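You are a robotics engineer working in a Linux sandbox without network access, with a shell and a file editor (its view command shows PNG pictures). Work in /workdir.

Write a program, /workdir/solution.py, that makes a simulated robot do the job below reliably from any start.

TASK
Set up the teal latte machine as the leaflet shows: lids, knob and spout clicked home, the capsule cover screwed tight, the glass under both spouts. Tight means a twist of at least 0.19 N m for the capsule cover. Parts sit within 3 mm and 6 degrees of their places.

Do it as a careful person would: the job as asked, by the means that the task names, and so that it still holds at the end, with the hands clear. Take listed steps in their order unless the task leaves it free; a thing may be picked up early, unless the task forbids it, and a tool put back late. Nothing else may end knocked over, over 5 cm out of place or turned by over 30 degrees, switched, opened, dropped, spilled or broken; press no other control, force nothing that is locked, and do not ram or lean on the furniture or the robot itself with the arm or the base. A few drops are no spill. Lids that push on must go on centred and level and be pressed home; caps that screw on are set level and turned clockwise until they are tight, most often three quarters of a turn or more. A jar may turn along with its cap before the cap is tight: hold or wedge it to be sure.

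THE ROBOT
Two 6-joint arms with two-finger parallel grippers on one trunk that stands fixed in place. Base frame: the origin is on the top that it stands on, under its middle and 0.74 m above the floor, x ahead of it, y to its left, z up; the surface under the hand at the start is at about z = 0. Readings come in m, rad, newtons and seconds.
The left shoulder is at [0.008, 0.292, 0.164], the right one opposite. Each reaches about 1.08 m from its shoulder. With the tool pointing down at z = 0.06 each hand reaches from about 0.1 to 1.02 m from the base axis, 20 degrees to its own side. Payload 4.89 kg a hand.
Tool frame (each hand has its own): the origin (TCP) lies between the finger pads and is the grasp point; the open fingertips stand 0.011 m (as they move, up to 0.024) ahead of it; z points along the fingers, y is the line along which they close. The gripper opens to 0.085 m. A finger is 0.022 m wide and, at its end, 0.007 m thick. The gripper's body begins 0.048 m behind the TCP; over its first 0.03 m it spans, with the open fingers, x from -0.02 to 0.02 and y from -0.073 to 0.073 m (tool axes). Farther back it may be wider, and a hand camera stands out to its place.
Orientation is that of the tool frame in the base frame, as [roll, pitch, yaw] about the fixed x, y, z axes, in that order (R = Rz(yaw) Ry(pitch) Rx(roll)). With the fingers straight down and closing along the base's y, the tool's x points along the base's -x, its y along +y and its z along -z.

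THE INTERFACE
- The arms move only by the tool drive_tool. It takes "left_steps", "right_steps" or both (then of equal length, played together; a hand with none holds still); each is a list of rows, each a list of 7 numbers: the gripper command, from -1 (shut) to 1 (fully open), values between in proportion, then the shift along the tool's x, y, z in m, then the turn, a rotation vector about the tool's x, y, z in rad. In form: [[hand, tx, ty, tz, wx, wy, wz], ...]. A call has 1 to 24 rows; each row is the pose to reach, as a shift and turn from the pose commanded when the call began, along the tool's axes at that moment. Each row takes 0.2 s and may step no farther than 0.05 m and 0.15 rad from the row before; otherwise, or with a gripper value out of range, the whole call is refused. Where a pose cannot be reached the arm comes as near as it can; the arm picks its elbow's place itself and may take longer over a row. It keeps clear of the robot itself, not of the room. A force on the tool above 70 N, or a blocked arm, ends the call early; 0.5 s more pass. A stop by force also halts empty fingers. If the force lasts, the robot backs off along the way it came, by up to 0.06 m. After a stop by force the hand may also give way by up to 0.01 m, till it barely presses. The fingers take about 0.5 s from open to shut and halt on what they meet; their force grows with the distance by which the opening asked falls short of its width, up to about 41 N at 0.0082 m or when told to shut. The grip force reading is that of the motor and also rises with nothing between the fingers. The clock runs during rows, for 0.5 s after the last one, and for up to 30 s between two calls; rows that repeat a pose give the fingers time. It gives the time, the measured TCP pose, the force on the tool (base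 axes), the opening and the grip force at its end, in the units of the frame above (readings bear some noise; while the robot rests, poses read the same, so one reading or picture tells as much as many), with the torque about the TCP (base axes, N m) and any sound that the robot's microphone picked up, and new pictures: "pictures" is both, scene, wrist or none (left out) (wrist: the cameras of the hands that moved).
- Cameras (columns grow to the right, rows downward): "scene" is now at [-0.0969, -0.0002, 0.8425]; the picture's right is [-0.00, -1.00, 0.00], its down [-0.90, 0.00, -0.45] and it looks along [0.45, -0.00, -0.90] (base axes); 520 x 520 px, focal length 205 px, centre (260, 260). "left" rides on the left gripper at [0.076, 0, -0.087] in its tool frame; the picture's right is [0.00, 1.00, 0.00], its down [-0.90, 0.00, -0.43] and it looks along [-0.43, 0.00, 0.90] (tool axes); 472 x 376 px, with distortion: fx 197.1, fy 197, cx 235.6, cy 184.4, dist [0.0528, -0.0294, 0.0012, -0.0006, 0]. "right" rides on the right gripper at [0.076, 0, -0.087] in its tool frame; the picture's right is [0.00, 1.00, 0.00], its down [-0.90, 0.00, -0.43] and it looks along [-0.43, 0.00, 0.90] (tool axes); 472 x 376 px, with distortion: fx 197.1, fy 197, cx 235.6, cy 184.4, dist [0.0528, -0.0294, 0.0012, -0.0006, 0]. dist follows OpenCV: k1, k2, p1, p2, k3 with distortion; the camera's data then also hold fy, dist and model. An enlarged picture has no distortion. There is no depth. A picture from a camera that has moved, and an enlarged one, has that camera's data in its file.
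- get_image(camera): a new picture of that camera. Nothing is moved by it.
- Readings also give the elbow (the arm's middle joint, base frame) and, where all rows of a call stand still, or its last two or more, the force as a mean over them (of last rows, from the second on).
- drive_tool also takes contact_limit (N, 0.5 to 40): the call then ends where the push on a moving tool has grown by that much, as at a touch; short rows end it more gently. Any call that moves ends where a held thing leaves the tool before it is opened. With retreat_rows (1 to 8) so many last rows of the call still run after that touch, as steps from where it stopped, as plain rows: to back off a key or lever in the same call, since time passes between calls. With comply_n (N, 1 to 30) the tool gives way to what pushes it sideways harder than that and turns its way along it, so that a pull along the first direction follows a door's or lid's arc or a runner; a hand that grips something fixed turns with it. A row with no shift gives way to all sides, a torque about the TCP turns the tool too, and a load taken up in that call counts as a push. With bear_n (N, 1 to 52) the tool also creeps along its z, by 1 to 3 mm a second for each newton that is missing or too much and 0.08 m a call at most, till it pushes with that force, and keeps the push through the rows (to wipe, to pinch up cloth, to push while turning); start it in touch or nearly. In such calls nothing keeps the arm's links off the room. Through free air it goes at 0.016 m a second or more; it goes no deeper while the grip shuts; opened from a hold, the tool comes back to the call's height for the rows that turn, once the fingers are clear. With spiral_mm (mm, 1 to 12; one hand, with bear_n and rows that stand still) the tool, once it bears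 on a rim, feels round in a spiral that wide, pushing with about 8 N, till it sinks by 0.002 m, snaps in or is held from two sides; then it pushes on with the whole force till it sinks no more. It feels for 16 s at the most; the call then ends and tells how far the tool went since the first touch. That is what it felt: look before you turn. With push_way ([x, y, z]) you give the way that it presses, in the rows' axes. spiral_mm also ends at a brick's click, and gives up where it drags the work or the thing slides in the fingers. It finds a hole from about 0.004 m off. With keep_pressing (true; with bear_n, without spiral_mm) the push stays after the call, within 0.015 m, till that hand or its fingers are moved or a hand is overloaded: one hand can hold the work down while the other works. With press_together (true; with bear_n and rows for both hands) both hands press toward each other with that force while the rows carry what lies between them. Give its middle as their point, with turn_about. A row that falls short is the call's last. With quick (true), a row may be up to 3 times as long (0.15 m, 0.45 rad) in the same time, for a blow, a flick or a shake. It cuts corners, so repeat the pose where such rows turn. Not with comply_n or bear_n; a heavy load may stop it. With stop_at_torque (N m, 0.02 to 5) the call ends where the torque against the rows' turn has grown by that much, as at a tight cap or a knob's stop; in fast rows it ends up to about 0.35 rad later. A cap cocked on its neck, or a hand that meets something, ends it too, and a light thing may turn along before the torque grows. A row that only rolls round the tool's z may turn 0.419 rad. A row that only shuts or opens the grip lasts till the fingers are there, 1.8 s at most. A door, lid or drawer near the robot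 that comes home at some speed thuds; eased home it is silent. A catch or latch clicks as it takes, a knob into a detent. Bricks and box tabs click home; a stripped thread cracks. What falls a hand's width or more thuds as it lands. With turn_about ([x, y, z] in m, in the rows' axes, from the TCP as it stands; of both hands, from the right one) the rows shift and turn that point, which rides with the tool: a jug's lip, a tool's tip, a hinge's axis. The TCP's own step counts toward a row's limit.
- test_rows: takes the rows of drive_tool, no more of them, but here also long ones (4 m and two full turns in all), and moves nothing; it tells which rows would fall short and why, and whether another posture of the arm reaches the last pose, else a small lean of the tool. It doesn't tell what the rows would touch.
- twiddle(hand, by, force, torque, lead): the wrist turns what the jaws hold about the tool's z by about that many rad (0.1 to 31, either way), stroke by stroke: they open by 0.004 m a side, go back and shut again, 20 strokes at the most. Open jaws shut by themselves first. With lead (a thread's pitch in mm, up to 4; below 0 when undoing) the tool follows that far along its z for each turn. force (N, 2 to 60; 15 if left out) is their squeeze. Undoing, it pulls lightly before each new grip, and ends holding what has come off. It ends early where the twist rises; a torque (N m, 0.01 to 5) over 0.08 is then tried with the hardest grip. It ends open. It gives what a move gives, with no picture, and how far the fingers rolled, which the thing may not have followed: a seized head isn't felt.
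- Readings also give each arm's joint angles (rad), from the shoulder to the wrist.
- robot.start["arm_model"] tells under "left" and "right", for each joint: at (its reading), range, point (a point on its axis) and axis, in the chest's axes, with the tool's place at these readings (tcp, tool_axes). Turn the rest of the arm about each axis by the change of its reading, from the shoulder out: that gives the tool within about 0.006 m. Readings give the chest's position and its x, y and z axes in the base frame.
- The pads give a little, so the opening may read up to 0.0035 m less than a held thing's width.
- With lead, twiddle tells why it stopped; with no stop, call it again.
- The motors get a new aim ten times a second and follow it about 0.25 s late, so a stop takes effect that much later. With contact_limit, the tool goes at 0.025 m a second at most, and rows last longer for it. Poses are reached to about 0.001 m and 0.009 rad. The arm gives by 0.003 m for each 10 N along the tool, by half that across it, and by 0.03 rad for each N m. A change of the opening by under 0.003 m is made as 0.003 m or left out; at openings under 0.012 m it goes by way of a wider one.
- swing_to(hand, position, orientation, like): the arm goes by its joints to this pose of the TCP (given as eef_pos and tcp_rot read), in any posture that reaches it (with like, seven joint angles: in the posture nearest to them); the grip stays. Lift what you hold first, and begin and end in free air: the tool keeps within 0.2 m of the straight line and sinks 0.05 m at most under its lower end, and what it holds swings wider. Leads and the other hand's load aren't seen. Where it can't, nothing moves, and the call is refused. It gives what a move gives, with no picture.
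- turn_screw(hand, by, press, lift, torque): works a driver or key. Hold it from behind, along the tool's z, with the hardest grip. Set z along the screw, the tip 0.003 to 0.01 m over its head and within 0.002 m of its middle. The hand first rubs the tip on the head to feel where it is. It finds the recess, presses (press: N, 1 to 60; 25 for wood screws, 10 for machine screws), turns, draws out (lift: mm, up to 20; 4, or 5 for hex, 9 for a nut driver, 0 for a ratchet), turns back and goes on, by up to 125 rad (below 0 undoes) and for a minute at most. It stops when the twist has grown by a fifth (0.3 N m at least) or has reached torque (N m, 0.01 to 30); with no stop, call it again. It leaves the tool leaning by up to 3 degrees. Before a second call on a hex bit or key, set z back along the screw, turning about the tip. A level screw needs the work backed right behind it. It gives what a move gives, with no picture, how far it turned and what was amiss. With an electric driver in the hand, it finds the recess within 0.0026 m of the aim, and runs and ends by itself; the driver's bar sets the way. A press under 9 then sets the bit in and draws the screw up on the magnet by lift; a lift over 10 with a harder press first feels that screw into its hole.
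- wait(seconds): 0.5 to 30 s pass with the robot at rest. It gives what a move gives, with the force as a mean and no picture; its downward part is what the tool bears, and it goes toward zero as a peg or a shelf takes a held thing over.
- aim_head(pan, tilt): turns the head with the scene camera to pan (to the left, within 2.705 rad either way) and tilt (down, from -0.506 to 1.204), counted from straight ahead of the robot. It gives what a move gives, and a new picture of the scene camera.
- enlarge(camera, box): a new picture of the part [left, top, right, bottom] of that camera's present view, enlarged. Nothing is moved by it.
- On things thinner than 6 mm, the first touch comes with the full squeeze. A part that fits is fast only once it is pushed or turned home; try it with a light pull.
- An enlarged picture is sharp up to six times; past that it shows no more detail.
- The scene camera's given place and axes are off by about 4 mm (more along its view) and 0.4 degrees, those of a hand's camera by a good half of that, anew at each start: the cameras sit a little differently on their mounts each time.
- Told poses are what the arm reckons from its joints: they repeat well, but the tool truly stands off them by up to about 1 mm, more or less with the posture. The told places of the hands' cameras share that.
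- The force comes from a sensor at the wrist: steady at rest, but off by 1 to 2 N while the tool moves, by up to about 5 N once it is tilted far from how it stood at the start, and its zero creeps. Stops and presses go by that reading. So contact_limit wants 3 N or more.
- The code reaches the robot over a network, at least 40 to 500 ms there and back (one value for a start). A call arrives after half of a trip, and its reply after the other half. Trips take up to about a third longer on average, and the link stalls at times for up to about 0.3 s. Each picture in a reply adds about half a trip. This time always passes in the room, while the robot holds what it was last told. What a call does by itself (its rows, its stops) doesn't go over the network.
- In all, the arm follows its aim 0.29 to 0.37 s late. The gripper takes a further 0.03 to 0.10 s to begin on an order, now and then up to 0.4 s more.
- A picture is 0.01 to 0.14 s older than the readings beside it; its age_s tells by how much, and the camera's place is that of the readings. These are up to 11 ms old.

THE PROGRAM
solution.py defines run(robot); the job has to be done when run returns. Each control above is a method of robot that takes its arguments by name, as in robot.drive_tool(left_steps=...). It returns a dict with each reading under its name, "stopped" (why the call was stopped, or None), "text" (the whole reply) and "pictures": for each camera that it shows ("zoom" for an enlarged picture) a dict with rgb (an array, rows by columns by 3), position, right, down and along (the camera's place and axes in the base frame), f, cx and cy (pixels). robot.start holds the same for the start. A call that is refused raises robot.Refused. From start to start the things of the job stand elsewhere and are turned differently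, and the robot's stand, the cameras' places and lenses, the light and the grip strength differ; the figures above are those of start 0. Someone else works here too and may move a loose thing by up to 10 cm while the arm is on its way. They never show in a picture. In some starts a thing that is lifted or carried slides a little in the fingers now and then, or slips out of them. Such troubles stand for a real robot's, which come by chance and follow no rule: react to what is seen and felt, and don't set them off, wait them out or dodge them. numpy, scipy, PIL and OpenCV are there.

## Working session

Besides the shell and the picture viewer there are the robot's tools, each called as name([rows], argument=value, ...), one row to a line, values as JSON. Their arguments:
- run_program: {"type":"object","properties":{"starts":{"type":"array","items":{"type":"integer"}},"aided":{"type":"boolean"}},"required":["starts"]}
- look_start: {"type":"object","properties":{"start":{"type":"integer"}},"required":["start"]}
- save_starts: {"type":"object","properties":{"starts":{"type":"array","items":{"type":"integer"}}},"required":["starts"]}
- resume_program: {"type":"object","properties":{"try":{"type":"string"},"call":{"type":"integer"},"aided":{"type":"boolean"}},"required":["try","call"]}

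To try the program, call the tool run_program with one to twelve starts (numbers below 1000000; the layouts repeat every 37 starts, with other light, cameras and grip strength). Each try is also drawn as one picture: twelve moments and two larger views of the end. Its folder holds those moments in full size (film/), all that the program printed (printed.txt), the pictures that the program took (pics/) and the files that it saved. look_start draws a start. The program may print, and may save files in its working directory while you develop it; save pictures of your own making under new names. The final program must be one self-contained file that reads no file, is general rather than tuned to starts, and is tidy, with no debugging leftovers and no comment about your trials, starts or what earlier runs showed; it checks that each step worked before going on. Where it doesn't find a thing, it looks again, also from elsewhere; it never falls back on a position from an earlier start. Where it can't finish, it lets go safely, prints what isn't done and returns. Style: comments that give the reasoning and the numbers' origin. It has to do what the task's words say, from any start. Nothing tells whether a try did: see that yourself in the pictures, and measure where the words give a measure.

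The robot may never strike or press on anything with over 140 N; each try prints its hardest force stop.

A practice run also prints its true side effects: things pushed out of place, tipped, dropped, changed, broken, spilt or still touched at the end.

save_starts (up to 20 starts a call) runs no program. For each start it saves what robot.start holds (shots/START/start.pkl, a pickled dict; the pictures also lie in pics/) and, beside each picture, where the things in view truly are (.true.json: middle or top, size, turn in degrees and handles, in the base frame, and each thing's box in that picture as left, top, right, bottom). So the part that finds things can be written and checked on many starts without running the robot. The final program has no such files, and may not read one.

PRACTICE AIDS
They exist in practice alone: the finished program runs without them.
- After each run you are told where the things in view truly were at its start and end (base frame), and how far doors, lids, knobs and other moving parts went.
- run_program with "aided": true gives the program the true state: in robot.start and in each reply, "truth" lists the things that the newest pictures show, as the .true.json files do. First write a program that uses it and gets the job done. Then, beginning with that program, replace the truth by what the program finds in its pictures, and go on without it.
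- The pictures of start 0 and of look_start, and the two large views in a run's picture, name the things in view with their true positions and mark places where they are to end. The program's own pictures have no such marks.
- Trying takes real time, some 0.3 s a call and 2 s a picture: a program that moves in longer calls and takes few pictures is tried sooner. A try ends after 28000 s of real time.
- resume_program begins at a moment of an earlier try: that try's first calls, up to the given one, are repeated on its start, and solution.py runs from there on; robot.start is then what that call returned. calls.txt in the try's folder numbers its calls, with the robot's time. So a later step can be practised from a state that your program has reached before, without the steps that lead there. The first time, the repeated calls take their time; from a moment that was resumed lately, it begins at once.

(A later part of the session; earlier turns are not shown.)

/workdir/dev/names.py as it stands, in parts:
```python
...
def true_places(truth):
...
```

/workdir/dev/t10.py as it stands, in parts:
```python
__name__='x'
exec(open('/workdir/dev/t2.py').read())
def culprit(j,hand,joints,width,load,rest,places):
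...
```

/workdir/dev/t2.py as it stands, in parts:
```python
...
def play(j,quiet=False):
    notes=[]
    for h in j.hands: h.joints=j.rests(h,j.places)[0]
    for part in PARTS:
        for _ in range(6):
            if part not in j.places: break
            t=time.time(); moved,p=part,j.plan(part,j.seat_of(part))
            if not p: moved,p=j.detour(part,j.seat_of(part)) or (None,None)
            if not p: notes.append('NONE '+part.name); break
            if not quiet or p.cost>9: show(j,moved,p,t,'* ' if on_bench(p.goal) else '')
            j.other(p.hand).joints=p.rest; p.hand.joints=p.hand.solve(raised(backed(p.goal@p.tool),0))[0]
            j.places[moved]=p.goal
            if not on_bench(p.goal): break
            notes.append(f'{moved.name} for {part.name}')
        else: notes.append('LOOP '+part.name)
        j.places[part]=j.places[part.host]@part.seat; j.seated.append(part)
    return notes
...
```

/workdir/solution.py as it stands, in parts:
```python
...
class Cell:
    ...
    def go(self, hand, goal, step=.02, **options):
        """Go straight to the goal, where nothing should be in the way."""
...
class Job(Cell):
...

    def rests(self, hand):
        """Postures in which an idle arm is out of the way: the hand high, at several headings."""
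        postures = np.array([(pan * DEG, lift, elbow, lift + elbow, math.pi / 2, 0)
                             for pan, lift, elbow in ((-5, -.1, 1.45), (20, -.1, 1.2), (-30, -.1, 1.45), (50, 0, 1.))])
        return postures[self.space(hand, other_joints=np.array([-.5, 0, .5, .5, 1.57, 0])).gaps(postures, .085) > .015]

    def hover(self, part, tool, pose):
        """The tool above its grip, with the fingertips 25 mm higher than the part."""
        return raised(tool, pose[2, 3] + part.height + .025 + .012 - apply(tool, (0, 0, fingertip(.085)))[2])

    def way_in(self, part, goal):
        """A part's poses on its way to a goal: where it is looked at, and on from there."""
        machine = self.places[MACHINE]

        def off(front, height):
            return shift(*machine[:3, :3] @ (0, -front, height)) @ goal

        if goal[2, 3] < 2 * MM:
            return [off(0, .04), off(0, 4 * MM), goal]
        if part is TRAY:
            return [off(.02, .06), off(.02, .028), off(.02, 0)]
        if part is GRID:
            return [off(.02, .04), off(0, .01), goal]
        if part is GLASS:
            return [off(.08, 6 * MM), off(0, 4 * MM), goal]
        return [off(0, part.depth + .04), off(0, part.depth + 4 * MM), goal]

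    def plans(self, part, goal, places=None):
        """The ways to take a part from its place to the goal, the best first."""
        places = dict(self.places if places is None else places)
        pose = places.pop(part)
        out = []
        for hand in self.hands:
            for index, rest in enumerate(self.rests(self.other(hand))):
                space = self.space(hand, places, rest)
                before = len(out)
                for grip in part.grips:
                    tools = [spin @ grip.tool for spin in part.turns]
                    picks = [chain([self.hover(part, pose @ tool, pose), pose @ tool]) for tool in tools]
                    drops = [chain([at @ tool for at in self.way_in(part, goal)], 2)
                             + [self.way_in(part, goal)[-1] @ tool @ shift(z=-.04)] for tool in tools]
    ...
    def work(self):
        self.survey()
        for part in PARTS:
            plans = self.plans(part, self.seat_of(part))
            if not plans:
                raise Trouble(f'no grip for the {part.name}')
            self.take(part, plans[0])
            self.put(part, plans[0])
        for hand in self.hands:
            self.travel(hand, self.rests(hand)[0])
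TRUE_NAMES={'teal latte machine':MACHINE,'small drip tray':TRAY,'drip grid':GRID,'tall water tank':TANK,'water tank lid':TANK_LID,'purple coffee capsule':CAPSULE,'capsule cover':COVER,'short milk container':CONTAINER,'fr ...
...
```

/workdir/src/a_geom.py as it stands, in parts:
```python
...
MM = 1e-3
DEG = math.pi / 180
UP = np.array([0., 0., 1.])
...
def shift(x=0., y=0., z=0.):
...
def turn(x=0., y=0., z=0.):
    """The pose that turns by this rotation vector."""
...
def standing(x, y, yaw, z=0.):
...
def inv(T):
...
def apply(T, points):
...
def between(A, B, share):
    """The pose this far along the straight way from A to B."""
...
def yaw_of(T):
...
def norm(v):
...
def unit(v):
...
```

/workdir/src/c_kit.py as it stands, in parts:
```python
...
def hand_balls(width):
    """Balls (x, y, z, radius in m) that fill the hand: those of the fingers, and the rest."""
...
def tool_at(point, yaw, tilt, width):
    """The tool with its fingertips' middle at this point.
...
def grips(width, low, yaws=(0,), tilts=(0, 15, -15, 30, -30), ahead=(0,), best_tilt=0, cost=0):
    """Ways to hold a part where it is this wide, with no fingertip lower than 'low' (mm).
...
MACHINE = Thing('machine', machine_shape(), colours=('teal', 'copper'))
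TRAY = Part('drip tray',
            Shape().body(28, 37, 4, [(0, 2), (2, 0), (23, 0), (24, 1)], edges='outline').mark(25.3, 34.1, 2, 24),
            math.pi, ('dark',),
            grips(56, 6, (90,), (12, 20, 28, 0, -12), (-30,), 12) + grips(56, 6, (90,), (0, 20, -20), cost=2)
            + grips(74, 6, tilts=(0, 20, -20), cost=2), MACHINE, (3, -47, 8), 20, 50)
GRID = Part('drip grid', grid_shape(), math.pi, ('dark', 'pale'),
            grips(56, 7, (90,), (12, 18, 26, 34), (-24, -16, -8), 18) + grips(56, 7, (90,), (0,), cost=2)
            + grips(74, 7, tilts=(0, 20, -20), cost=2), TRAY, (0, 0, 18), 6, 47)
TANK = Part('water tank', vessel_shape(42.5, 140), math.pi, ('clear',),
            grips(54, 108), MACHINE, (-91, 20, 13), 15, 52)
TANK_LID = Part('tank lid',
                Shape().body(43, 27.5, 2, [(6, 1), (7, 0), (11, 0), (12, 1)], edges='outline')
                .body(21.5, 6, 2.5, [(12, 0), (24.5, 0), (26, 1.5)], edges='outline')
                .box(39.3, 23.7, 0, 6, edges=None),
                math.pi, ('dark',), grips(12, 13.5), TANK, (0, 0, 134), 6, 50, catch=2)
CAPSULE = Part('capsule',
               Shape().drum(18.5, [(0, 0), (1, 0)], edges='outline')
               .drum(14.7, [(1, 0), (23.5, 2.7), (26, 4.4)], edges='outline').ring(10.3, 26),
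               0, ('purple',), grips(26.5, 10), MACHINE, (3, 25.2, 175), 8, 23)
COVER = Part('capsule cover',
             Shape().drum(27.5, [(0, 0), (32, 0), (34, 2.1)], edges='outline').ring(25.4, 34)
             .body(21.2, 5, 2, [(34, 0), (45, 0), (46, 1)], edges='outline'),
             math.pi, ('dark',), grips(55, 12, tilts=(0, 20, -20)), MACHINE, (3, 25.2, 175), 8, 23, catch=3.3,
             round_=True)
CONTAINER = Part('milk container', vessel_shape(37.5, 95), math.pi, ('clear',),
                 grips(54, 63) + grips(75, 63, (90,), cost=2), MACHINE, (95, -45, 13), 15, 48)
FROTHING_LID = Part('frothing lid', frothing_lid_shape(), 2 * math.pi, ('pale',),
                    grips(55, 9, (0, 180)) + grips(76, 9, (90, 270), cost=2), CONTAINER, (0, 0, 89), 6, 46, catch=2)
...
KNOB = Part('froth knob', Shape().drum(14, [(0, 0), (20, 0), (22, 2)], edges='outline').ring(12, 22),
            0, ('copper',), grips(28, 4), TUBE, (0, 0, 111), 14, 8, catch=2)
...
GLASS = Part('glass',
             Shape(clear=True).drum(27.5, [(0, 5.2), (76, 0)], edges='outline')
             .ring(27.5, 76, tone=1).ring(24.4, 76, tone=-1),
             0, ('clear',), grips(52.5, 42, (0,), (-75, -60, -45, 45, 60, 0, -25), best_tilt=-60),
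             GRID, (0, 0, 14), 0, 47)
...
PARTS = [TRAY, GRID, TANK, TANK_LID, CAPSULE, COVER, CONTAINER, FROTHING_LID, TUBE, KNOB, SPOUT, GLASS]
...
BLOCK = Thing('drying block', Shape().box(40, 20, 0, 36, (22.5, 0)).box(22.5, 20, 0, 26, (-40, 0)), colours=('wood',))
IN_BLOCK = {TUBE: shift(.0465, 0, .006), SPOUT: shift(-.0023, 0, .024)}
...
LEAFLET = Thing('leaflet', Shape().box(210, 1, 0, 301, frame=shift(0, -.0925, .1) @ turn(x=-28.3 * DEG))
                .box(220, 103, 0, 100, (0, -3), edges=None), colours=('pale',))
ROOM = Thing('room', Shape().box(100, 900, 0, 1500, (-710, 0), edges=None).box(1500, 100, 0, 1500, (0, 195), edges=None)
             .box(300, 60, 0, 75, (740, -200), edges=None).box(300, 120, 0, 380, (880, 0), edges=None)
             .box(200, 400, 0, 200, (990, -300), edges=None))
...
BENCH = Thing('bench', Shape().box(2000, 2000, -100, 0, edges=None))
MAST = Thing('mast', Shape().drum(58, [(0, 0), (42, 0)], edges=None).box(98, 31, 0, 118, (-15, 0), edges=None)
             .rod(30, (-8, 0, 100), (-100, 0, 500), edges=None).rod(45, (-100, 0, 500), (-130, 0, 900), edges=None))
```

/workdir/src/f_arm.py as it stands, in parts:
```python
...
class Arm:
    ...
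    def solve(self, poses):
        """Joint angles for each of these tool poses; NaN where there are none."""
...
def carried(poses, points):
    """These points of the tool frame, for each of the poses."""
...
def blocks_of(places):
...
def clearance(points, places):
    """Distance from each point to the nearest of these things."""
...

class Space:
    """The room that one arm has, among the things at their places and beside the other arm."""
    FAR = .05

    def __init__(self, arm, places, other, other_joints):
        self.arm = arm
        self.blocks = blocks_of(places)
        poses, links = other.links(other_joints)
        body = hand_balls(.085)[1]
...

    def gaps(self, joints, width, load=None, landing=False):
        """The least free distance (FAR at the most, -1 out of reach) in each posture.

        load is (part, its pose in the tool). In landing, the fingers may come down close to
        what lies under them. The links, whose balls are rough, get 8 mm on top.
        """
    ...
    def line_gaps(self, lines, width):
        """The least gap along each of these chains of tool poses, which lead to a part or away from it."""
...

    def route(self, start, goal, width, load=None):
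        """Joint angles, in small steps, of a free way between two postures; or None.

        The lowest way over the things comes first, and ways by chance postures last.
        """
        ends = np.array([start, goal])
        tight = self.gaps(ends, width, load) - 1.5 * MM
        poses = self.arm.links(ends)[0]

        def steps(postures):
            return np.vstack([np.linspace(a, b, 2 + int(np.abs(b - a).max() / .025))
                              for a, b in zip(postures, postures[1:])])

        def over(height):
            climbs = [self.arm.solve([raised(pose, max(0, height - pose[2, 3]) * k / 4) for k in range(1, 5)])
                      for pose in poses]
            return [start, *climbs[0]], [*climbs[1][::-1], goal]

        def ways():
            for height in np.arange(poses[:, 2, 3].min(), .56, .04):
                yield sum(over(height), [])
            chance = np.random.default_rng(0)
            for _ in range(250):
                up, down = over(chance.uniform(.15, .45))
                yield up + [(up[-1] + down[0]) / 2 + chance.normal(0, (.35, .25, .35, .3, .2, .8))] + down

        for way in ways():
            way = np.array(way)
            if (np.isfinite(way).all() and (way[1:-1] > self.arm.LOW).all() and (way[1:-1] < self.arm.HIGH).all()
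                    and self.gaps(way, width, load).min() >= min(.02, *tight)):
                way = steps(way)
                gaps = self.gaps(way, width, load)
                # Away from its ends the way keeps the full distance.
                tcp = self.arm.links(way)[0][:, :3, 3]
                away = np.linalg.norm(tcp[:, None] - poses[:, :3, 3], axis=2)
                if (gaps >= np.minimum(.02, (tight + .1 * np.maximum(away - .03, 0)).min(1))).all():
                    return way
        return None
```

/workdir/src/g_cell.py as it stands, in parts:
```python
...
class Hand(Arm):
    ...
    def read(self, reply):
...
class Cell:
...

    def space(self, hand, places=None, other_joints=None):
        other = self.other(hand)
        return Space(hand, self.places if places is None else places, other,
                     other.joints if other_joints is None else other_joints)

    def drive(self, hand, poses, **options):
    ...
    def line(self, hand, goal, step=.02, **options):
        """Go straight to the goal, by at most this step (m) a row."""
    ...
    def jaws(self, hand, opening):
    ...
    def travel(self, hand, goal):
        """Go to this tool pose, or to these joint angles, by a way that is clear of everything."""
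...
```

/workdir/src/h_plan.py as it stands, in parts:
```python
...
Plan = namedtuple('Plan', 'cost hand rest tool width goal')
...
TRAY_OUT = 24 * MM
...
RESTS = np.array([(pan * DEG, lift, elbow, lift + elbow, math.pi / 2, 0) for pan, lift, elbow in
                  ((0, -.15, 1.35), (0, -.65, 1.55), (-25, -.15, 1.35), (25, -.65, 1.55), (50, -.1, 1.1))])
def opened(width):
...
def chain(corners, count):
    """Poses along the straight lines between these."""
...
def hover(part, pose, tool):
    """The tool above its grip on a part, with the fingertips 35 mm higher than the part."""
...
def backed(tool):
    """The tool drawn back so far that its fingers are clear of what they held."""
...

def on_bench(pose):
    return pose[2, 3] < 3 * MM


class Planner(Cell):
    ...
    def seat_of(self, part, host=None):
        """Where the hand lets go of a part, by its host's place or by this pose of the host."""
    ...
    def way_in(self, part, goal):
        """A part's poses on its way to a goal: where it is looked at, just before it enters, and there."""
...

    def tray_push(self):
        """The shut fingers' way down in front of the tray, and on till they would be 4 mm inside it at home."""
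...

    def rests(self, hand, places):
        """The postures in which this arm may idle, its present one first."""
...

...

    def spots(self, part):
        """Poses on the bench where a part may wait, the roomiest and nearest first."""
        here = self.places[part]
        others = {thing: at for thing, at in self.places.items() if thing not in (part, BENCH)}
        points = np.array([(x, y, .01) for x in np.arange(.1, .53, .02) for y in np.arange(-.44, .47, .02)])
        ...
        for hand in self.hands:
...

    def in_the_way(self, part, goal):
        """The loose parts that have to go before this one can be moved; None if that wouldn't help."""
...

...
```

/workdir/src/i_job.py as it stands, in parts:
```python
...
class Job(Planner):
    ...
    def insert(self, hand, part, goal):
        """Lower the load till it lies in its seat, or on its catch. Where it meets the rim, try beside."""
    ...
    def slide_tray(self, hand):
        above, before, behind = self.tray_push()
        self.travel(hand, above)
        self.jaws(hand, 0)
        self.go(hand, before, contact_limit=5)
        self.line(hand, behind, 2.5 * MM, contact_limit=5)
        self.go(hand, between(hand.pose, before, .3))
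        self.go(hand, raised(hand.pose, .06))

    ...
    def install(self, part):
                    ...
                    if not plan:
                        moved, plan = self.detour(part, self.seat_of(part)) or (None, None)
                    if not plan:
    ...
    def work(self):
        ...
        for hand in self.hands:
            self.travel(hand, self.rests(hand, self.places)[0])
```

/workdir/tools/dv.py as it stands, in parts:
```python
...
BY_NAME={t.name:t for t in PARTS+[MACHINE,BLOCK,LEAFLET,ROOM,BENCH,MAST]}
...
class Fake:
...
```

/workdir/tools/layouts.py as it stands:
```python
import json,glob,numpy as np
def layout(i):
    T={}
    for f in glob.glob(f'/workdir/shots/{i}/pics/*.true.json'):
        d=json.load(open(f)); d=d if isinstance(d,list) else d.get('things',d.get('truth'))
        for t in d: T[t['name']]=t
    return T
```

```bash
cd /workdir && python3 - <<'E'
s=open('src/f_arm.py').read()
a=s.index("class Space:"); b=s.index("    def gaps(self, joints")
s=s[:a]+'''def small_steps(postures):
    return np.vstack([np.linspace(a, b, 2 + int(np.abs(b - a).max() / .025)) for a, b in zip(postures, postures[1:])])


class Space:
    """The room that one arm has, among the things at their places and beside the other arm."""
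    FAR = .05

    def __init__(self, arm, places, other, other_joints):
        """With other_joints None, the other arm counts only with its fixed column."""
        self.arm = arm
        self.blocks = blocks_of(places)
        poses, links = other.links(np.zeros(6) if other_joints is None else other_joints)
        body = hand_balls(.085)[1]
        count = 3 if other_joints is None else None
        self.other = np.vstack([links[0], carried(poses, body)[0], poses[0, :3, 3]])[:count]
        # The robot itself refuses to come close to its other arm.
        self.other_radii = np.r_[other.RADII, body[:, 3], .055][:count] + .02

'''+s[b:]
a=s.index("    def route(")
s=s[:a]+'''    def route(self, start, goal, width, load=None):
        """Joint angles, in small steps, of a free way between two postures; or None.

        The lowest way straight over the things comes first: a load that slips then falls least far.
        """
        ends = np.array([start, goal])
        tight = self.gaps(ends, width, load) - 1.5 * MM
        poses = self.arm.links(ends)[0]

        def free(postures):
            """Away from its ends a way keeps 20 mm clear of everything."""
            away = np.linalg.norm(self.arm.links(postures)[0][:, None, :3, 3] - poses[:, :3, 3], axis=2)
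            needed = np.minimum(.02, (tight + .1 * np.maximum(away - .03, 0)).min(1))
            return self.gaps(postures, width, load) >= needed

        def climb(end, height):
            """The postures up from one end; a tilted hand may first draw back from under something."""
            pose = poses[end]
            rise = max(0, height - pose[2, 3]) * UP
            back = -.05 * unit(pose[:3, 2] * (1, 1, 0)) + min(.02, rise[2]) * UP
            for first in (rise / 4, back):
                way = np.vstack([ends[end], self.arm.solve([shift(*first + (rise - first[2] * UP) * k / 3) @ pose
                                                            for k in range(4)])])
                if np.isfinite(way).all() and free(small_steps(way)).all():
                    return way
            return ends[end:end + 1]

        for height in np.arange(poses[:, 2, 3].min(), .56, .04):
            way = small_steps([*climb(0, height), *climb(1, height)[::-1]])
            if free(way[::4]).all() and free(way).all():
                return way
        return self.roam([list(climb(end, .3)) for end in (0, 1)], free)

    def roam(self, stems, free):
        """Grow a tree of free ways from each stem, towards chance postures, till the two meet."""
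        chance = np.random.default_rng(0)
        trees = [[stem[:k + 1] for k in range(len(stem))] for stem in stems]

        def grow(tree, target):
            way = min(tree, key=lambda way: norm((way[-1] - target) * (1, 1, 1, .5, .5, .2)))
            steps = small_steps([way[-1], target])
            count = int(np.argmin(np.r_[free(steps), False]))
            if count == len(steps) or count > 4:
                tree.append(way + [steps[-1 if count == len(steps) else count - 3]])
            return count == len(steps)

        for attempt in range(200):
            stray = chance.normal(0, (.4, .35, .45, .25, .25, .6))
            # The wrist makes up for shoulder and elbow, so that the hand stays about as level as it is.
            stray[3] += stray[1] + stray[2]
            target = stems[0][-1] + (stems[1][-1] - stems[0][-1]) * chance.uniform() + stray
            first, second = trees[::1 if attempt % 2 else -1]
            grow(first, np.clip(target, self.arm.LOW + .1, self.arm.HIGH - .1))
            if grow(second, first[-1][-1]):
                way, kept = trees[0][-1] + trees[1][-1][::-1], [0]
                while kept[-1] < len(way) - 1:
                    kept.append(next(k for k in range(len(way) - 1, kept[-1], -1)
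                                     if k == kept[-1] + 1 or free(small_steps([way[kept[-1]], way[k]])).all()))
                return small_steps([way[k] for k in kept])
        return None
'''
open('src/f_arm.py','w').write(s)
s=open('src/g_cell.py').read()
s=s.replace('''    def space(self, hand, places=None, other_joints=None):
        other = self.other(hand)
        return Space(hand, self.places if places is None else places, other,
                     other.joints if other_joints is None else other_joints)
''','''    def space(self, hand):
        return Space(hand, self.places, self.other(hand), self.other(hand).joints)
''')
open('src/g_cell.py','w').write(s)
s=open('src/h_plan.py').read()
a=s.index("    def rests(self"); b=s.index("    def spots(")
s=s[:a]+'''    def rests(self, hand):
        """The postures in which this arm may idle, its present one first."""
        rests = RESTS[Space(hand, self.places, self.other(hand), None).gaps(RESTS, .085) > .012]
        return sorted(rests, key=lambda rest: np.abs(rest - hand.joints).max() > .05)

    def options(self, part, places, line):
        """For each hand and each grip that has room along line(tool): the cost, the part's turn, and the line."""
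        out = {}
        for hand in self.hands:
            space = Space(hand, without(places, part), self.other(hand), None)
            for index, grip in enumerate(part.grips):
                lines = [line(spin @ grip.tool) for spin in part.turns]
                gaps = space.line_gaps(lines, opened(grip.width))
                pan, _, elbow, _, _, roll = hand.solve([poses[-1] for poses in lines]).T
                strain = .15 * np.abs(roll) + 3 * np.maximum(np.abs(elbow - 1.7) - .7, 0) + 1.5 * np.maximum(pan - .8, 0)
                costs = np.where(gaps > 2.5 * MM, .02 / np.maximum(gaps, 1e-4) + strain, np.inf)
                best = costs.argmin()
                if np.isfinite(costs[best]):
                    out[hand, index] = costs[best], part.turns[best], lines[best]
        return out

    def takes(self, part, places):
        pose = places[part]
        return self.options(part, places, lambda tool: chain([hover(part, pose, tool), pose @ tool], 3))

    def puts(self, part, goal, places):
        way = chain(self.way_in(part, goal), 3)
        hulls = np.array([apply(pose, part.shape.hull) for pose in way])
        if clearance(hulls, self.loose(without(places, part))).min() < 4 * MM:
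            return {}
        out = self.options(part, places, lambda tool: [pose @ tool for pose in way] + [backed(goal @ tool)])
        for hand in self.hands if part is TRAY and not on_bench(goal) else ():
            space = Space(hand, without(places, part), self.other(hand), None)
            if space.line_gaps([chain(self.tray_push()[:2], 3)], 0)[0] < 3 * MM:
                out = {key: value for key, value in out.items() if key[0] is not hand}
        return out

    def plan(self, part, goal):
        """The best way to take a part from its place to the goal; or None."""
        takes, puts = self.takes(part, self.places), self.puts(part, goal, self.places)
        plans = []
        for hand, index in takes.keys() & puts.keys():
            grip, take, put = part.grips[index], takes[hand, index], puts[hand, index]
            joints = hand.solve(take[2] + put[2])
            for order, rest in enumerate(self.rests(self.other(hand))):
                if Space(hand, {}, self.other(hand), rest).gaps(joints, .085).min() > .01:
                    plans.append(Plan(take[0] + put[0] + grip.cost + .3 * order, hand, rest, take[1] @ grip.tool,
                                      grip.width, goal @ put[1] @ inv(take[1])))
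        for plan in sorted(plans, key=lambda plan: plan.cost)[:8]:
            hand = plan.hand
            above, entry = hand.solve([hover(part, self.places[part], plan.tool),
                                       self.way_in(part, plan.goal)[0] @ plan.tool])
            there, back = (Space(hand, places, self.other(hand), plan.rest)
                           for places in (self.places, without(self.places, part)))
            if (there.route(hand.joints, above, .085) is not None
                    and back.route(above, entry, plan.width, (part, inv(plan.tool))) is not None):
                return plan
        return None

'''+s[b:]
s=s.replace("others = {thing: at for thing, at in self.places.items() if thing not in (part, BENCH)}","others = without(self.places, part, BENCH)")
s=s.replace('''def on_bench(pose):''','''def without(places, *things):
    return {thing: pose for thing, pose in places.items() if thing not in things}


def on_bench(pose):''')
a=s.index("    def in_the_way(")
s=s[:a]+'''    def aside(self, part, helps):
        """A plan that sets a loose part down on a free spot where it helps; or None."""
        if self.takes(part, self.places):
            for spot in self.spots(part):
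                plan = helps({**self.places, part: spot}) and self.plan(part, spot)
                if plan:
                    return plan
        return None

    def detour(self, part, goal):
        """(part, plan) for a move to a free spot that brings this part nearer to its goal.

        The part itself may wait there, turned for a better grip, or what stands in its way.
        """
        def direct(places):
            return bool(self.takes(part, places).keys() & self.puts(part, goal, places).keys())

        def by_a_spot(places):
            return bool(self.takes(part, places) and self.puts(part, goal, places))

        loose = self.loose(without(self.places, part))
        if part not in IN_BLOCK and by_a_spot(self.places):
            plan = self.aside(part, direct)
            if plan:
                return part, plan
        # What is in the way shows when the loose parts are put back, the farthest first, on a bare bench.
        places, blocking = without(self.places, *loose), []
        works = direct if direct(places) else by_a_spot
        ends = np.array([self.places[part][:2, 3], goal[:2, 3]])
        nearest = sorted(loose, key=lambda other: np.hypot(*(ends - loose[other][:2, 3]).T).min())
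        for other in nearest[::-1] if works(places) else ():
            if works({**places, other: loose[other]}):
                places[other] = loose[other]
            else:
                blocking.insert(0, other)
        # If those are hemmed in themselves, their neighbours go first.
        for other in blocking + [other for other in nearest[:4] if blocking and other not in blocking]:
            plan = self.aside(other, lambda after: works({**places, other: after[other]}))
            if plan:
                return other, plan
        return None, None
'''
open('src/h_plan.py','w').write(s)
s=open('src/i_job.py').read()
s=s.replace("self.detour(part, self.seat_of(part)) or (None, None)","self.detour(part, self.seat_of(part))").replace("self.rests(hand, self.places)","self.rests(hand)")
open('src/i_job.py','w').write(s)
s=open('dev/t2.py').read()
s=s.replace("j.rests(h,j.places)","j.rests(h)").replace(" or (None,None)","")
open('dev/t2.py','w').write(s)
E
(timeout 550 python3 dev/t2.py q 9 2 0 1 3 5 > /tmp/a.txt 2>&1 &  timeout 550 python3 dev/t2.py q 6 8 11 4 7 10 > /tmp/b.txt 2>&1; wait); cat /tmp/a.txt /tmp/b.txt
```

```text
layout 9 [3, 5] start gaps [array([50.]), array([28.25])]
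[] 7 s
layout 2 [5, 5] start gaps [array([21.4]), array([50.])]
['drip tray for drip tray'] 19 s
layout 0 [3, 5] start gaps [array([50.]), array([50.])]
[] 9 s
layout 1 [3, 5] start gaps [array([50.]), array([50.])]
[] 6 s
layout 3 [5, 5] start gaps [array([50.]), array([50.])]
[] 10 s
layout 5 [5, 5] start gaps [array([50.]), array([5.58])]
[] 6 s
layout 6 [5, 5] start gaps [array([50.]), array([50.])]
['glass for drip tray'] 13 s
layout 8 [3, 5] start gaps [array([50.]), array([14.64])]
  glass           cost  13.4 left  rest    0,-0.1 tilt   45 w 52 cam dir  -135 goal [259.13 -19.64] t 3.1
['NONE drip tray'] 16 s
layout 11 [5, 5] start gaps [array([24.81]), array([5.7])]
['capsule cover for drip tray'] 7 s
layout 4 [5, 5] start gaps [array([-5.62]), array([21.44])]
[] 10 s
layout 7 [3, 5] start gaps [array([50.]), array([50.])]
[] 10 s
layout 10 [3, 4] start gaps [array([50.]), array([50.])]
[] 11 s
```

```bash
cd /workdir && cat > dev/t10.py <<'E'
__name__='x'
exec(open('/workdir/dev/t2.py').read())
def culprit(j,hand,line,width,places):
    out=[]; J=hand.solve(line)
    if not np.isfinite(J).all(): return 'no ik'
    for th,P in places.items():
        g=Space(hand,{th:P},j.other(hand),None).line_gaps([line],width)[0]
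        if g<.012: out.append((th.name,float(round(g*1e3,1))))
    return out,'self',round(Space(hand,{},j.other(hand),None).line_gaps([line],width)[0]*1e3,1),J[-1]
i=int(sys.argv[1]); part=BY_NAME[sys.argv[2]]
j=Job(Fake(i)); j.places.update(true_places(layout(i).values()))
for h in j.hands: h.joints=j.rests(h)[0]
for p in PARTS[:PARTS.index(part)]: j.places[p]=j.places[p.host]@p.seat; j.seated.append(p)
goal=j.seat_of(part)
print('takes',[(h.side,k,round(v[0],1)) for (h,k),v in j.takes(part,j.places).items()])
print('puts',[(h.side,k,round(v[0],1)) for (h,k),v in j.puts(part,goal,j.places).items()])
way=chain(j.way_in(part,goal),3)
for h in j.hands:
    if part is TRAY: print('push',h.side,culprit(j,h,chain(j.tray_push()[:2],3),0,without(j.places,part)))
    for k,g in enumerate(part.grips[:4]):
        for n,s in enumerate(part.turns):
            tool=s@g.tool; c=culprit(j,h,[p@tool for p in way]+[backed(goal@tool)],opened(g.width),without(j.places,part))
            if 'machine' not in str(c) : print(h.side,k,round(yaw_of(s)/DEG),c)
E
python3 dev/t10.py 8 "drip tray"; python3 dev/t10.py 8 glass | grep -v "no ik" | cut -c1-220
```

```text
takes [('left', 4, np.float64(2.1)), ('left', 5, np.float64(6.2)), ('left', 8, np.float64(6.5)), ('left', 9, np.float64(1.9)), ('left', 10, np.float64(1.8)), ('right', 3, np.float64(3.5)), ('right', 4, np.float64(1.7)), ('right', 5, np.float64(1.5)), ('right', 6, np.float64(2.7)), ('right', 7, np.float64(2.7)), ('right', 8, np.float64(2.1))]
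puts []
push left ([('mast', -25.1)], 'self', np.float64(50.0), array([1.15, 0.22, 2.28, 2.61, 1.81, 1.17]))
push right ([('mast', -25.1)], 'self', np.float64(50.0), array([1.09, 0.13, 2.41, 2.68, 1.8 , 1.04]))
takes [('left', 0, np.float64(0.8)), ('left', 1, np.float64(0.6)), ('left', 2, np.float64(0.6)), ('left', 3, np.float64(1.0)), ('left', 4, np.float64(1.7)), ('left', 6, np.float64(2.0)), ('right', 2, np.float64(1.1)), ('
puts [('left', 3, np.float64(5.4)), ('right', 1, np.float64(7.6)), ('right', 4, np.float64(7.9))]
left 0 -120 ([('bench', -10.4), ('mast', -25.5)], 'self', np.float64(33.9), array([ 1.34,  0.77,  2.52,  4.48,  2.38, -2.85]))
left 0 -60 ([('mast', -10.8), ('milk container', -15.6), ('frothing lid', -15.9), ('milk spout', -2.8)], 'self', np.float64(50.0), array([ 1.44,  0.6 ,  1.7 ,  1.29,  2.64, -0.52]))
left 1 -120 ([('mast', -14.7)], 'self', np.float64(50.0), array([ 1.26,  0.39,  2.6 ,  3.88,  2.22, -2.69]))
left 1 -105 ([('mast', -61.7)], 'self', np.float64(50.0), array([ 1.38,  0.36,  2.45,  3.42,  2.49, -2.29]))
left 1 -90 ([('mast', -58.0), ('milk container', 9.0), ('frothing lid', 7.0)], 'self', np.float64(50.0), array([ 1.43,  0.33,  2.28,  2.79,  2.61, -1.78]))
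left 1 -75 ([('mast', -65.3), ('milk container', -0.3), ('frothing lid', -7.9), ('milk spout', 1.1)], 'self', np.float64(50.0), array([ 1.43,  0.35,  2.06,  2.15,  2.6 , -1.27]))
left 1 -60 ([('mast', -32.4), ('milk container', -11.5), ('frothing lid', -16.7), ('milk spout', -8.8)], 'self', np.float64(50.0), array([ 1.39,  0.44,  1.82,  1.68,  2.51, -0.9 ]))
left 1 -45 ([('mast', 2.2), ('milk container', -11.9), ('suction tube', 3.7), ('frothing lid', -17.1), ('froth knob', -2.3), ('milk spout', -7.6)], 'self', np.float64(50.0), array([ 1.34,  0.55,  1.59,  1.37,  2.38, -0.6
left 2 -105 ([('mast', -45.7), ('milk spout', 11.1)], 'self', np.float64(50.0), array([ 1.26,  0.12,  2.41,  3.  ,  2.22, -2.27]))
left 2 -90 ([('mast', -45.3), ('milk container', 9.0), ('frothing lid', -1.4), ('milk spout', 2.0)], 'self', np.float64(50.0), array([ 1.32,  0.17,  2.25,  2.63,  2.33, -1.88]))
left 2 -75 ([('mast', -42.0), ('milk container', 1.8), ('frothing lid', -9.7), ('milk spout', -10.0)], 'self', np.float64(50.0), array([ 1.33,  0.23,  2.08,  2.25,  2.35, -1.5 ]))
left 3 75 ([('mast', -45.7), ('milk spout', 11.1)], 'self', np.float64(50.0), array([1.26, 0.12, 2.41, 3.  , 2.22, 0.87]))
left 3 90 ([('mast', -45.3), ('milk container', 9.0), ('frothing lid', -1.4), ('milk spout', 2.0)], 'self', np.float64(50.0), array([1.32, 0.17, 2.25, 2.63, 2.33, 1.26]))
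left 3 105 ([('mast', -42.0), ('milk container', 1.8), ('frothing lid', -9.7), ('milk spout', -10.0)], 'self', np.float64(50.0), array([1.33, 0.23, 2.08, 2.25, 2.35, 1.64]))
right 0 -135 ([('mast', -12.2)], 'self', np.float64(50.0), array([ 1.38,  0.61,  1.65,  1.15,  2.53, -0.39]))
right 0 -75 ([('bench', -5.4), ('mast', -14.9), ('milk container', 0.3), ('frothing lid', -2.3), ('milk spout', 10.4), ('drying block', 11.0)], 'self', np.float64(32.6), array([ 1.42,  0.74,  2.51,  4.26,  2.63, -2.64]))
right 1 -135 ([('mast', -16.3)], 'self', np.float64(50.0), array([ 1.34,  0.44,  1.78,  1.51,  2.42, -0.72]))
right 1 -120 ([('mast', -63.1)], 'self', np.float64(50.0), array([ 1.39,  0.34,  2.  ,  1.85,  2.54, -1.  ]))
right 1 -105 ([('mast', -61.7)], 'self', np.float64(50.0), array([ 1.42,  0.27,  2.23,  2.37,  2.61, -1.42]))
right 1 -90 ([('mast', -58.0), ('milk container', 9.0), ('frothing lid', 7.0)], 'self', np.float64(50.0), array([ 1.41,  0.28,  2.44,  3.04,  2.58, -1.95]))
right 1 -75 ([('mast', -4.8), ('milk container', -0.3), ('frothing lid', -7.9), ('milk spout', 1.1)], 'self', np.float64(50.0), array([ 1.33,  0.34,  2.59,  3.65,  2.41, -2.44]))
right 1 -60 ([('mast', 1.9), ('milk container', -11.5), ('frothing lid', -16.7), ('milk spout', -8.8)], 'self', np.float64(50.0), array([ 1.14,  0.39,  2.74,  4.1 ,  2.07, -2.82]))
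right 2 -105 ([('mast', -45.7), ('milk spout', 11.1)], 'self', np.float64(50.0), array([ 1.3 ,  0.13,  2.23,  2.4 ,  2.36, -1.63]))
right 2 -90 ([('mast', -45.3), ('milk container', 9.0), ('frothing lid', -1.4), ('milk spout', 2.0)], 'self', np.float64(50.0), array([ 1.28,  0.07,  2.4 ,  2.78,  2.3 , -2.02]))
right 2 -75 ([('mast', 1.9), ('milk container', 1.8), ('frothing lid', -9.7), ('milk spout', -10.0)], 'self', np.float64(50.0), array([ 1.2 ,  0.03,  2.55,  3.13,  2.16, -2.41]))
right 3 75 ([('mast', -45.7), ('milk spout', 11.1)], 'self', np.float64(50.0), array([1.3 , 0.13, 2.23, 2.4 , 2.36, 1.52]))
right 3 90 ([('mast', -45.3), ('milk container', 9.0), ('frothing lid', -1.4), ('milk spout', 2.0)], 'self', np.float64(50.0), array([1.28, 0.07, 2.4 , 2.78, 2.3 , 1.12]))
right 3 105 ([('mast', 1.9), ('milk container', 1.8), ('frothing lid', -9.7), ('milk spout', -10.0)], 'self', np.float64(50.0), array([1.2 , 0.03, 2.55, 3.13, 2.16, 0.73]))
```

```bash
cd /workdir && python3 - <<'E'
def sub(path,a,b,n=1):
    s=open(path).read(); assert a in s,(path,a); open(path,'w').write(s.replace(a,b,n))
sub('src/c_kit.py','''grips(56, 6, (90,), (12, 20, 28, 0, -12), (-30,), 12) + grips(56, 6, (90,), (0, 20, -20), cost=2)
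            + grips(74, 6, tilts=(0, 20, -20), cost=2),''','''grips(56, 6, (90,), (12, 20, 28, 0), (-30,), 12) + grips(56, 6, (90,), (-24, -32), (30,), -24, 1.5)
            + grips(56, 6, (90,), (0, 20, -20), cost=2) + grips(74, 6, tilts=(0, 20, -20), cost=2),
           ''')
sub('src/c_kit.py','''grips(56, 7, (90,), (12, 18, 26, 34), (-24, -16, -8), 18) + grips(56, 7, (90,), (0,), cost=2)
            + grips(74, 7, tilts=(0, 20, -20), cost=2),''','''grips(56, 7, (90,), (12, 18, 26, 34), (-24, -14), 18) + grips(56, 7, (90,), (-34, -42), (24, 14), -34, 1.5)
            + grips(56, 7, (90,), (0,), cost=2) + grips(74, 7, tilts=(0, 20, -20), cost=2),
           ''')
sub('src/c_kit.py','(-75, -60, -45, 45, 60, 0, -25), best_tilt=-60),','(-70, -60, -52, -45, -38, 45, 55, 0), best_tilt=-60),')
s=open('src/h_plan.py').read()
a=s.index("    def tray_push("); b=s.index("    def rests(")
s=s[:a]+'''    def tray_push(self, hand, places):
        """The shut fingers' poses above the tray's front, before it, and where it is home; or None."""
        machine, fingers = self.places[MACHINE], hand_balls(0)[0]
        ways = []
        for lean, spin in itertools.product((12, 22), (0, 45, -45, 90, -90)):
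            tool = tool_at((3 * MM, 0, .018), 90 * DEG, lean * DEG, 0) @ turn(z=spin * DEG)
            middles = apply(tool, fingers[:, :3])
            foremost = (middles[:, 1] + fingers[:, 3])[middles[:, 2] < .032].max()
            ways.append([machine @ shift(0, -.084 - foremost - front, height) @ tool
                         for front, height in ((TRAY_OUT + 6 * MM, .05), (TRAY_OUT + 6 * MM, 0), (0, 0))])
        space = Space(hand, without(places, TRAY), self.other(hand), None)
        gaps = space.line_gaps([chain(way, 3) for way in ways], 0)
        return ways[gaps.argmax()] if gaps.max() > 3 * MM else None

'''+s[b:]
s=s.replace('''        for hand in self.hands if part is TRAY and not on_bench(goal) else ():
            space = Space(hand, without(places, part), self.other(hand), None)
            if space.line_gaps([chain(self.tray_push()[:2], 3)], 0)[0] < 3 * MM:
                out = {key: value for key, value in out.items() if key[0] is not hand}
''','''        if part is TRAY and not on_bench(goal):
            pushers = [hand for hand in self.hands if self.tray_push(hand, places)]
            out = {key: value for key, value in out.items() if key[0] in pushers}
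''')
open('src/h_plan.py','w').write(s)
sub('src/i_job.py','''        above, before, behind = self.tray_push()
        self.travel(hand, above)
        self.jaws(hand, 0)
        self.go(hand, before, contact_limit=5)
        self.line(hand, behind, 2.5 * MM, contact_limit=5)
''','''        above, before, home = self.tray_push(hand, self.places)
        self.jaws(hand, 0)
        self.travel(hand, above)
        self.go(hand, before, contact_limit=5)
        self.line(hand, between(before, home, 1.12), 2.5 * MM, contact_limit=5)
''')
E
cat > dev/t11.py <<'E'
__name__='x'
exec(open('/workdir/dev/t2.py').read())
def rand_layout(seed):
    r=np.random.default_rng(seed)
    M=standing(r.uniform(.295,.43),r.uniform(-.08,.11),(-90+r.uniform(-5,5))*DEG)
    L=standing(min(.624,M[0,3]+r.uniform(.21,.25)),np.clip(M[1,3]-r.uniform(0,.04),-.07,.08),-90*DEG)
    P={BENCH:np.eye(4),MAST:np.eye(4),MACHINE:M,LEAFLET:L,ROOM:L}
    for th in [BLOCK,TANK,CONTAINER,TANK_LID,FROTHING_LID,TRAY,GRID,GLASS,COVER,CAPSULE,KNOB]:
        while True:
            T=standing(r.uniform(.05,.55),r.uniform(-.43,.52),r.uniform(0,6.28))
            if norm(T[:2,3]-M[:2,3])>.43: continue
            pts=apply(T,th.shape.hull)
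            if clearance(pts,without(P,BENCH)).min()<.024: continue
            lim=.2 if th in (BLOCK,TANK,CONTAINER) else .125
            if min(norm(T[:2,3]-(.06,s*.42)) for s in (1,-1))<lim: continue
            if th is BLOCK and T[1,3]>-.1: continue
            P[th]=T; break
    for p,o in IN_BLOCK.items(): P[p]=P[BLOCK]@o
    return P
for seed in range(int(sys.argv[1]),int(sys.argv[2])):
    j=Job(Fake(0)); j.places=rand_layout(seed); t0=time.time()
    print('seed',seed,(j.places[MACHINE][:2,3]*1e3).round(),play(j,True),f'{time.time()-t0:.0f} s',flush=True)
E
(timeout 560 python3 dev/t11.py 0 20 > /tmp/a.txt 2>&1 &  (timeout 100 python3 dev/t2.py q 8 2; timeout 460 python3 dev/t11.py 20 40) > /tmp/b.txt 2>&1; wait); cat /tmp/a.txt /tmp/b.txt
```

```text
seed 0 [381. -29.] [] 14 s
seed 1 [364. 101.] ['drip grid for drip grid'] 10 s
seed 2 [330. -23.] ['NONE frothing lid'] 348 s
seed 3 [307. -35.] [] 14 s
seed 4 [422.  17.] [] 12 s
seed 5 [404.  74.] [] 6 s
seed 6 [368. -15.] ['NONE drip tray'] 25 s
seed 7 [379.  90.] ['NONE froth knob'] 9 s
seed 8 [339. 108.] [] 20 s
layout 8 [3, 5] start gaps [array([50.]), array([14.64])]
  glass           cost   9.9 left  rest    0,-0.1 tilt  -38 w 52 cam dir    60 goal [259.13 -19.64] t 1.9
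['drip tray for drip tray'] 71 s
layout 2 [5, 5] start gaps [array([21.4]), array([50.])]
['drip tray for drip tray'] 19 s
  drip grid       cost  15.5 right rest    0,-0.1 tilt   18 w 56 cam dir   -90 goal [285.71   7.73] t 0.5
seed 20 [333.   8.] ['drip grid for drip tray', 'NONE tank lid'] 38 s
seed 21 [400.  35.] ['drip grid for drip grid', 'NONE suction tube'] 63 s
```

```bash
cd /workdir && cat > dev/t12.py <<'E'
import sys
args=sys.argv[1:]; sys.argv=['x','0','0']
exec(open('/workdir/dev/t11.py').read())
def culprit(j,hand,line,width,places):
    out=[]; J=hand.solve(line)
    if not np.isfinite(J).all(): return -99,'no ik'
    for th,P in places.items():
        g=Space(hand,{th:P},j.other(hand),None).line_gaps([line],width)[0]
        if g<.006: out.append((th.name,float(round(g*1e3,1))))
    s=float(round(Space(hand,{},j.other(hand),None).line_gaps([line],width)[0]*1e3,1))
    return min([s]+[g for _,g in out]),out,'self',s,J[-1]
for seed,name in zip(args[::2],args[1::2]):
    part=BY_NAME[name]; j=Job(Fake(0)); j.places=rand_layout(int(seed))
    for h in j.hands: h.joints=j.rests(h)[0]
    for p in PARTS[:PARTS.index(part)]: j.places[p]=j.places[p.host]@p.seat; j.seated.append(p)
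    pose=j.places[part]; print('==',seed,name,pose[:2,3]*1e3,yaw_of(pose)/DEG,'M',j.places[MACHINE][:2,3]*1e3,'L',j.places[LEAFLET][:2,3]*1e3)
    print('takes',[(h.side,k,float(round(v[0],1))) for (h,k),v in j.takes(part,j.places).items()])
    print('puts',[(h.side,k,float(round(v[0],1))) for (h,k),v in j.puts(part,j.seat_of(part),j.places).items()])
    R=[(culprit(j,h,chain([hover(part,pose,s@g.tool),pose@s@g.tool],3),opened(g.width),without(j.places,part)),h.side,k) for h in j.hands for k,g in enumerate(part.grips) for s in part.turns[::max(1,len(part.turns)//6)]]
    for r in sorted(R,key=lambda r:-r[0][0])[:3]: print('   ',r)
E
python3 dev/t12.py 2 "frothing lid" 6 "drip tray" 7 "froth knob" 20 "tank lid" 21 "suction tube"
```

```text
== 2 frothing lid [ 442.28 -417.81] 106.73134299178581 M [330.32 -23.29] L [543.99 -47.29]
takes [('right', 0, 1.9), ('right', 1, 1.4), ('right', 2, 2.4), ('right', 7, 1.1), ('right', 10, 1.9), ('right', 11, 1.8), ('right', 12, 2.1), ('right', 13, 3.5), ('right', 15, 1.6), ('right', 16, 1.9), ('right', 17, 1.5), ('right', 19, 3.1)]
puts [('left', 0, 1.0), ('left', 1, 1.8), ('left', 2, 0.9), ('left', 4, 1.0), ('left', 5, 1.2), ('left', 6, 1.2), ('left', 7, 1.5), ('left', 8, 1.3), ('left', 13, 4.5), ('left', 19, 4.6), ('right', 0, 1.0), ('right', 1, 2.0), ('right', 2, 1.1), ('right', 4, 1.9), ('right', 5, 0.8), ('right', 6, 1.0), ('right', 7, 1.2), ('right', 8, 1.9), ('right', 13, 4.3), ('right', 19, 4.6)]
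    ((50.0, [], 'self', 50.0, array([-0.35,  0.06,  2.45,  2.51,  1.57, -2.22])), 'right', 0)
    ((50.0, [], 'self', 50.0, array([-0.49,  0.09,  2.37,  2.27,  1.39, -2.37])), 'right', 1)
    ((50.0, [], 'self', 50.0, array([-0.19,  0.09,  2.5 ,  2.72,  1.8 , -2.07])), 'right', 2)
== 6 drip tray [ 52.66 227.99] -72.22887906289958 M [367.65 -14.78] L [592.63 -54.28]
takes [('right', 0, 2.7), ('right', 1, 2.6), ('right', 2, 2.6), ('right', 3, 1.9), ('right', 4, 2.4), ('right', 5, 2.2), ('right', 6, 1.8), ('right', 7, 2.4), ('right', 8, 2.2), ('right', 9, 1.5)]
puts [('left', 0, 3.4), ('left', 1, 3.1), ('left', 2, 2.9), ('left', 4, 3.1), ('left', 5, 2.9), ('right', 0, 3.4), ('right', 1, 3.1), ('right', 2, 2.8), ('right', 4, 3.1), ('right', 5, 2.9)]
    ((41.7, [], 'self', 41.7, array([1.42, 0.57, 1.71, 2.28, 1.57, 1.11])), 'right', 3)
    ((37.5, [], 'self', 37.5, array([ 1.37,  0.59,  1.69,  2.28,  1.57, -0.51])), 'right', 9)
    ((25.9, [], 'self', 25.9, array([1.37, 0.58, 1.69, 2.27, 1.57, 1.06])), 'right', 6)
== 7 froth knob [114.57 298.52] -42.4176232278003 M [379.39  90.47] L [598.4   78.46]
takes [('right', 1, 2.9)]
puts [('left', 0, 1.7), ('left', 1, 1.7), ('left', 2, 1.7), ('left', 3, 1.7), ('left', 4, 1.7), ('right', 0, 1.7), ('right', 1, 1.7), ('right', 2, 1.7), ('right', 3, 1.7), ('right', 4, 1.7)]
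    ((9.5, [], 'self', 9.5, array([ 1.3 ,  0.64,  1.68,  2.58,  1.56, -0.05])), 'right', 1)
    ((8.3, [], 'self', 8.3, array([ 1.22,  0.66,  1.58,  2.35,  1.33, -1.17])), 'right', 1)
    ((-0.6, [('glass', -0.6)], 'self', 25.6, array([ 0.91, -0.35,  2.75,  2.05,  1.97,  2.33])), 'left', 3)
== 20 tank lid [160.58 341.57] 38.82231890051817 M [332.81   7.62] L [563.71  -8.75]
takes []
puts [('left', 0, 0.7), ('left', 1, 0.7), ('left', 2, 0.8), ('left', 3, 0.8), ('left', 4, 0.8), ('right', 0, 0.6), ('right', 1, 0.7), ('right', 2, 0.7), ('right', 3, 1.0), ('right', 4, 0.9)]
    ((-9.7, [('bench', -9.7), ('mast', -9.7), ('machine', -9.7), ('leaflet', -9.7), ('room', -9.7), ('drying block', -9.7), ('water tank', -9.7), ('milk container', -9.7), ('frothing lid', -9.7), ('drip tray', -9.7), ('drip grid', -9.7), ('glass', -9.7), ('capsule cover', -9.7), ('capsule', -9.7), ('froth knob', -9.7), ('suction tube', -9.7), ('milk spout', -9.7)], 'self', -9.7, array([ 1.18,  1.12,  0.6 ,  1.24,  1.33, -2.7 ])), 'right', 3)
    ((-9.7, [('bench', -9.7), ('mast', -9.7), ('machine', -9.7), ('leaflet', -9.7), ('room', -9.7), ('drying block', -9.7), ('water tank', -9.7), ('milk container', -9.7), ('frothing lid', -9.7), ('drip tray', -9.7), ('drip grid', -9.7), ('glass', -9.7), ('capsule cover', -9.7), ('capsule', -9.7), ('froth knob', -9.7), ('suction tube', -9.7), ('milk spout', -9.7)], 'self', -9.7, array([1.18, 1.12, 0.6 , 1.24, 1.33, 0.44])), 'right', 4)
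    ((-25.3, [('bench', -25.3), ('mast', -25.3), ('machine', -25.3), ('leaflet', -25.3), ('room', -25.3), ('drying block', -25.3), ('water tank', -25.3), ('milk container', -25.3), ('frothing lid', -25.3), ('drip tray', -25.3), ('drip grid', -25.3), ('glass', -25.3), ('capsule cover', -25.3), ('capsule', -25.3), ('froth knob', -25.3), ('suction tube', -25.3), ('milk spout', -25.3)], 'self', -25.3, array([ 1.22,  0.92,  0.97,  1.67,  1.44, -2.62])), 'right', 1)
== 21 suction tube [   4.35 -174.62] 169.9185929190599 M [400.45  35.11] L [614.01   9.88]
takes [('left', 1, 1.5), ('left', 2, 1.3), ('left', 3, 1.2), ('left', 4, 1.2), ('right', 0, 1.5), ('right', 1, 1.3), ('right', 2, 1.0), ('right', 3, 0.9), ('right', 4, 0.6)]
puts [('left', 0, 0.6), ('left', 1, 0.8), ('left', 2, 0.6), ('left', 3, 1.1), ('left', 4, 0.6), ('right', 0, 0.6), ('right', 1, 0.6), ('right', 2, 0.7), ('right', 3, 0.7), ('right', 4, 0.7)]
    ((50.0, [], 'self', 50.0, array([ 1.33,  0.34,  1.69,  1.93,  1.33, -2.  ])), 'left', 1)
    ((50.0, [], 'self', 50.0, array([1.52, 0.44, 1.52, 1.77, 1.75, 2.41])), 'left', 1)
    ((50.0, [], 'self', 50.0, array([ 1.52,  0.44,  1.52,  1.77,  1.75, -0.73])), 'left', 2)
```

```bash
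cd /workdir && python3 - <<'E'
import pickle
s=pickle.load(open('shots/0/start.pkl','rb')); print(s['arm_model']['left']['range'])
E
cat > dev/t13.py <<'E'
import sys
args=sys.argv[1:]; sys.argv=['x','0','0']
exec(open('/workdir/dev/t11.py').read())
for seed,name in zip(args[::2],args[1::2]):
    part=BY_NAME[name]; j=Job(Fake(0)); j.places=rand_layout(int(seed))
    for h in j.hands: h.joints=j.rests(h)[0]
    for p in PARTS[:PARTS.index(part)]: j.places[p]=j.places[p.host]@p.seat; j.seated.append(p)
    goal=j.seat_of(part); takes,puts=j.takes(part,j.places),j.puts(part,goal,j.places); print('==',seed,name)
    for hand,index in list(takes.keys()&puts.keys())[:3]:
        take,put=takes[hand,index],puts[hand,index]; J=hand.solve(take[2]+put[2])
        print(hand.side,index,'rest gaps',[float(round(Space(hand,{},j.other(hand),r).gaps(J,.085).min()*1e3)) for r in j.rests(j.other(hand))],'above',J[0],'entry',J[4])
        r=j.rests(j.other(hand))[0]; t=time.time()
        print('   ',Space(hand,j.places,j.other(hand),r).route(hand.joints,J[0],.085) is not None,Space(hand,without(j.places,part),j.other(hand),r).route(J[0],J[4],.05,(part,inv(take[1]@part.grips[index].tool))) is not None,time.time()-t)
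E
python3 dev/t13.py 2 "frothing lid" 6 "drip tray" 7 "froth knob"  21 "suction tube"
```

```text
[[-2.96706, 2.96706], [-1.65806, 1.95477], [0.0, 0.0], [0.03491, 2.86234], [-1.15192, 4.76475], [-2.96706, 2.96706], [-3.05433, 3.05433]]
== 2 frothing lid
right 7 rest gaps [50.0, 50.0, 29.0] above [-0.49 -0.02  2.32  2.11  1.39  0.77] entry [ 0.7  -0.11  2.11  1.84  1.78 -0.91]
    False False 5.803137540817261
right 13 rest gaps [50.0, 50.0, 50.0] above [-0.19  0.23  2.03  1.79  1.8   2.72] entry [ 0.79 -0.31  2.51  2.6   1.91  0.66]
    False False 5.913411378860474
right 0 rest gaps [50.0, 50.0, 50.0] above [-0.35 -0.06  2.39  2.33  1.57 -2.22] entry [ 0.55 -0.25  2.24  2.    1.57  2.07]
    False False 7.974386692047119
== 6 drip tray
right 0 rest gaps [-76.0, -76.0, 7.0] above [ 1.26  0.57  1.54  1.99  1.4  -2.2 ] entry [0.9  0.08 2.27 2.47 1.74 0.91]
    True True 0.07160735130310059
right 2 rest gaps [-62.0, -62.0, 6.0] above [ 1.18  0.65  1.42  1.74  1.2  -2.33] entry [1.04 0.12 2.34 2.72 1.99 1.01]
    True True 0.0755472183227539
right 5 rest gaps [-76.0, -76.0, 6.0] above [1.17 0.67 1.39 1.67 1.16 0.77] entry [ 1.08  0.15  2.36  2.78  2.06 -2.11]
    True True 0.06632590293884277
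== 7 froth knob
right 1 rest gaps [-80.0, -80.0, -102.0, -49.0, 0.0] above [ 1.3   0.58  1.66  2.5   1.56 -0.05] entry [ 0.69 -0.11  2.12  2.27  1.6   0.12]
    True True 0.5144214630126953
== 21 suction tube
left 2 rest gaps [-65.0, -51.0, -74.0, -52.0, -11.0] above [1.36 0.38 1.53 1.7  1.41 0.65] entry [0.78 0.35 1.22 1.3  1.56 0.03]
    True True 0.04692816734313965
right 4 rest gaps [50.0, 50.0, 50.0, 50.0] above [ 0.87 -0.49  2.34  1.39  1.32  0.46] entry [0.32 0.01 1.65 1.28 1.2  0.74]
    False True 2.044556140899658
right 1 rest gaps [42.0, 42.0, 42.0, 42.0] above [ 0.96 -0.7   2.43  1.56  1.37 -2.29] entry [ 0.55 -0.27  1.99  1.99  1.57 -0.01]
    False True 2.1408655643463135
```

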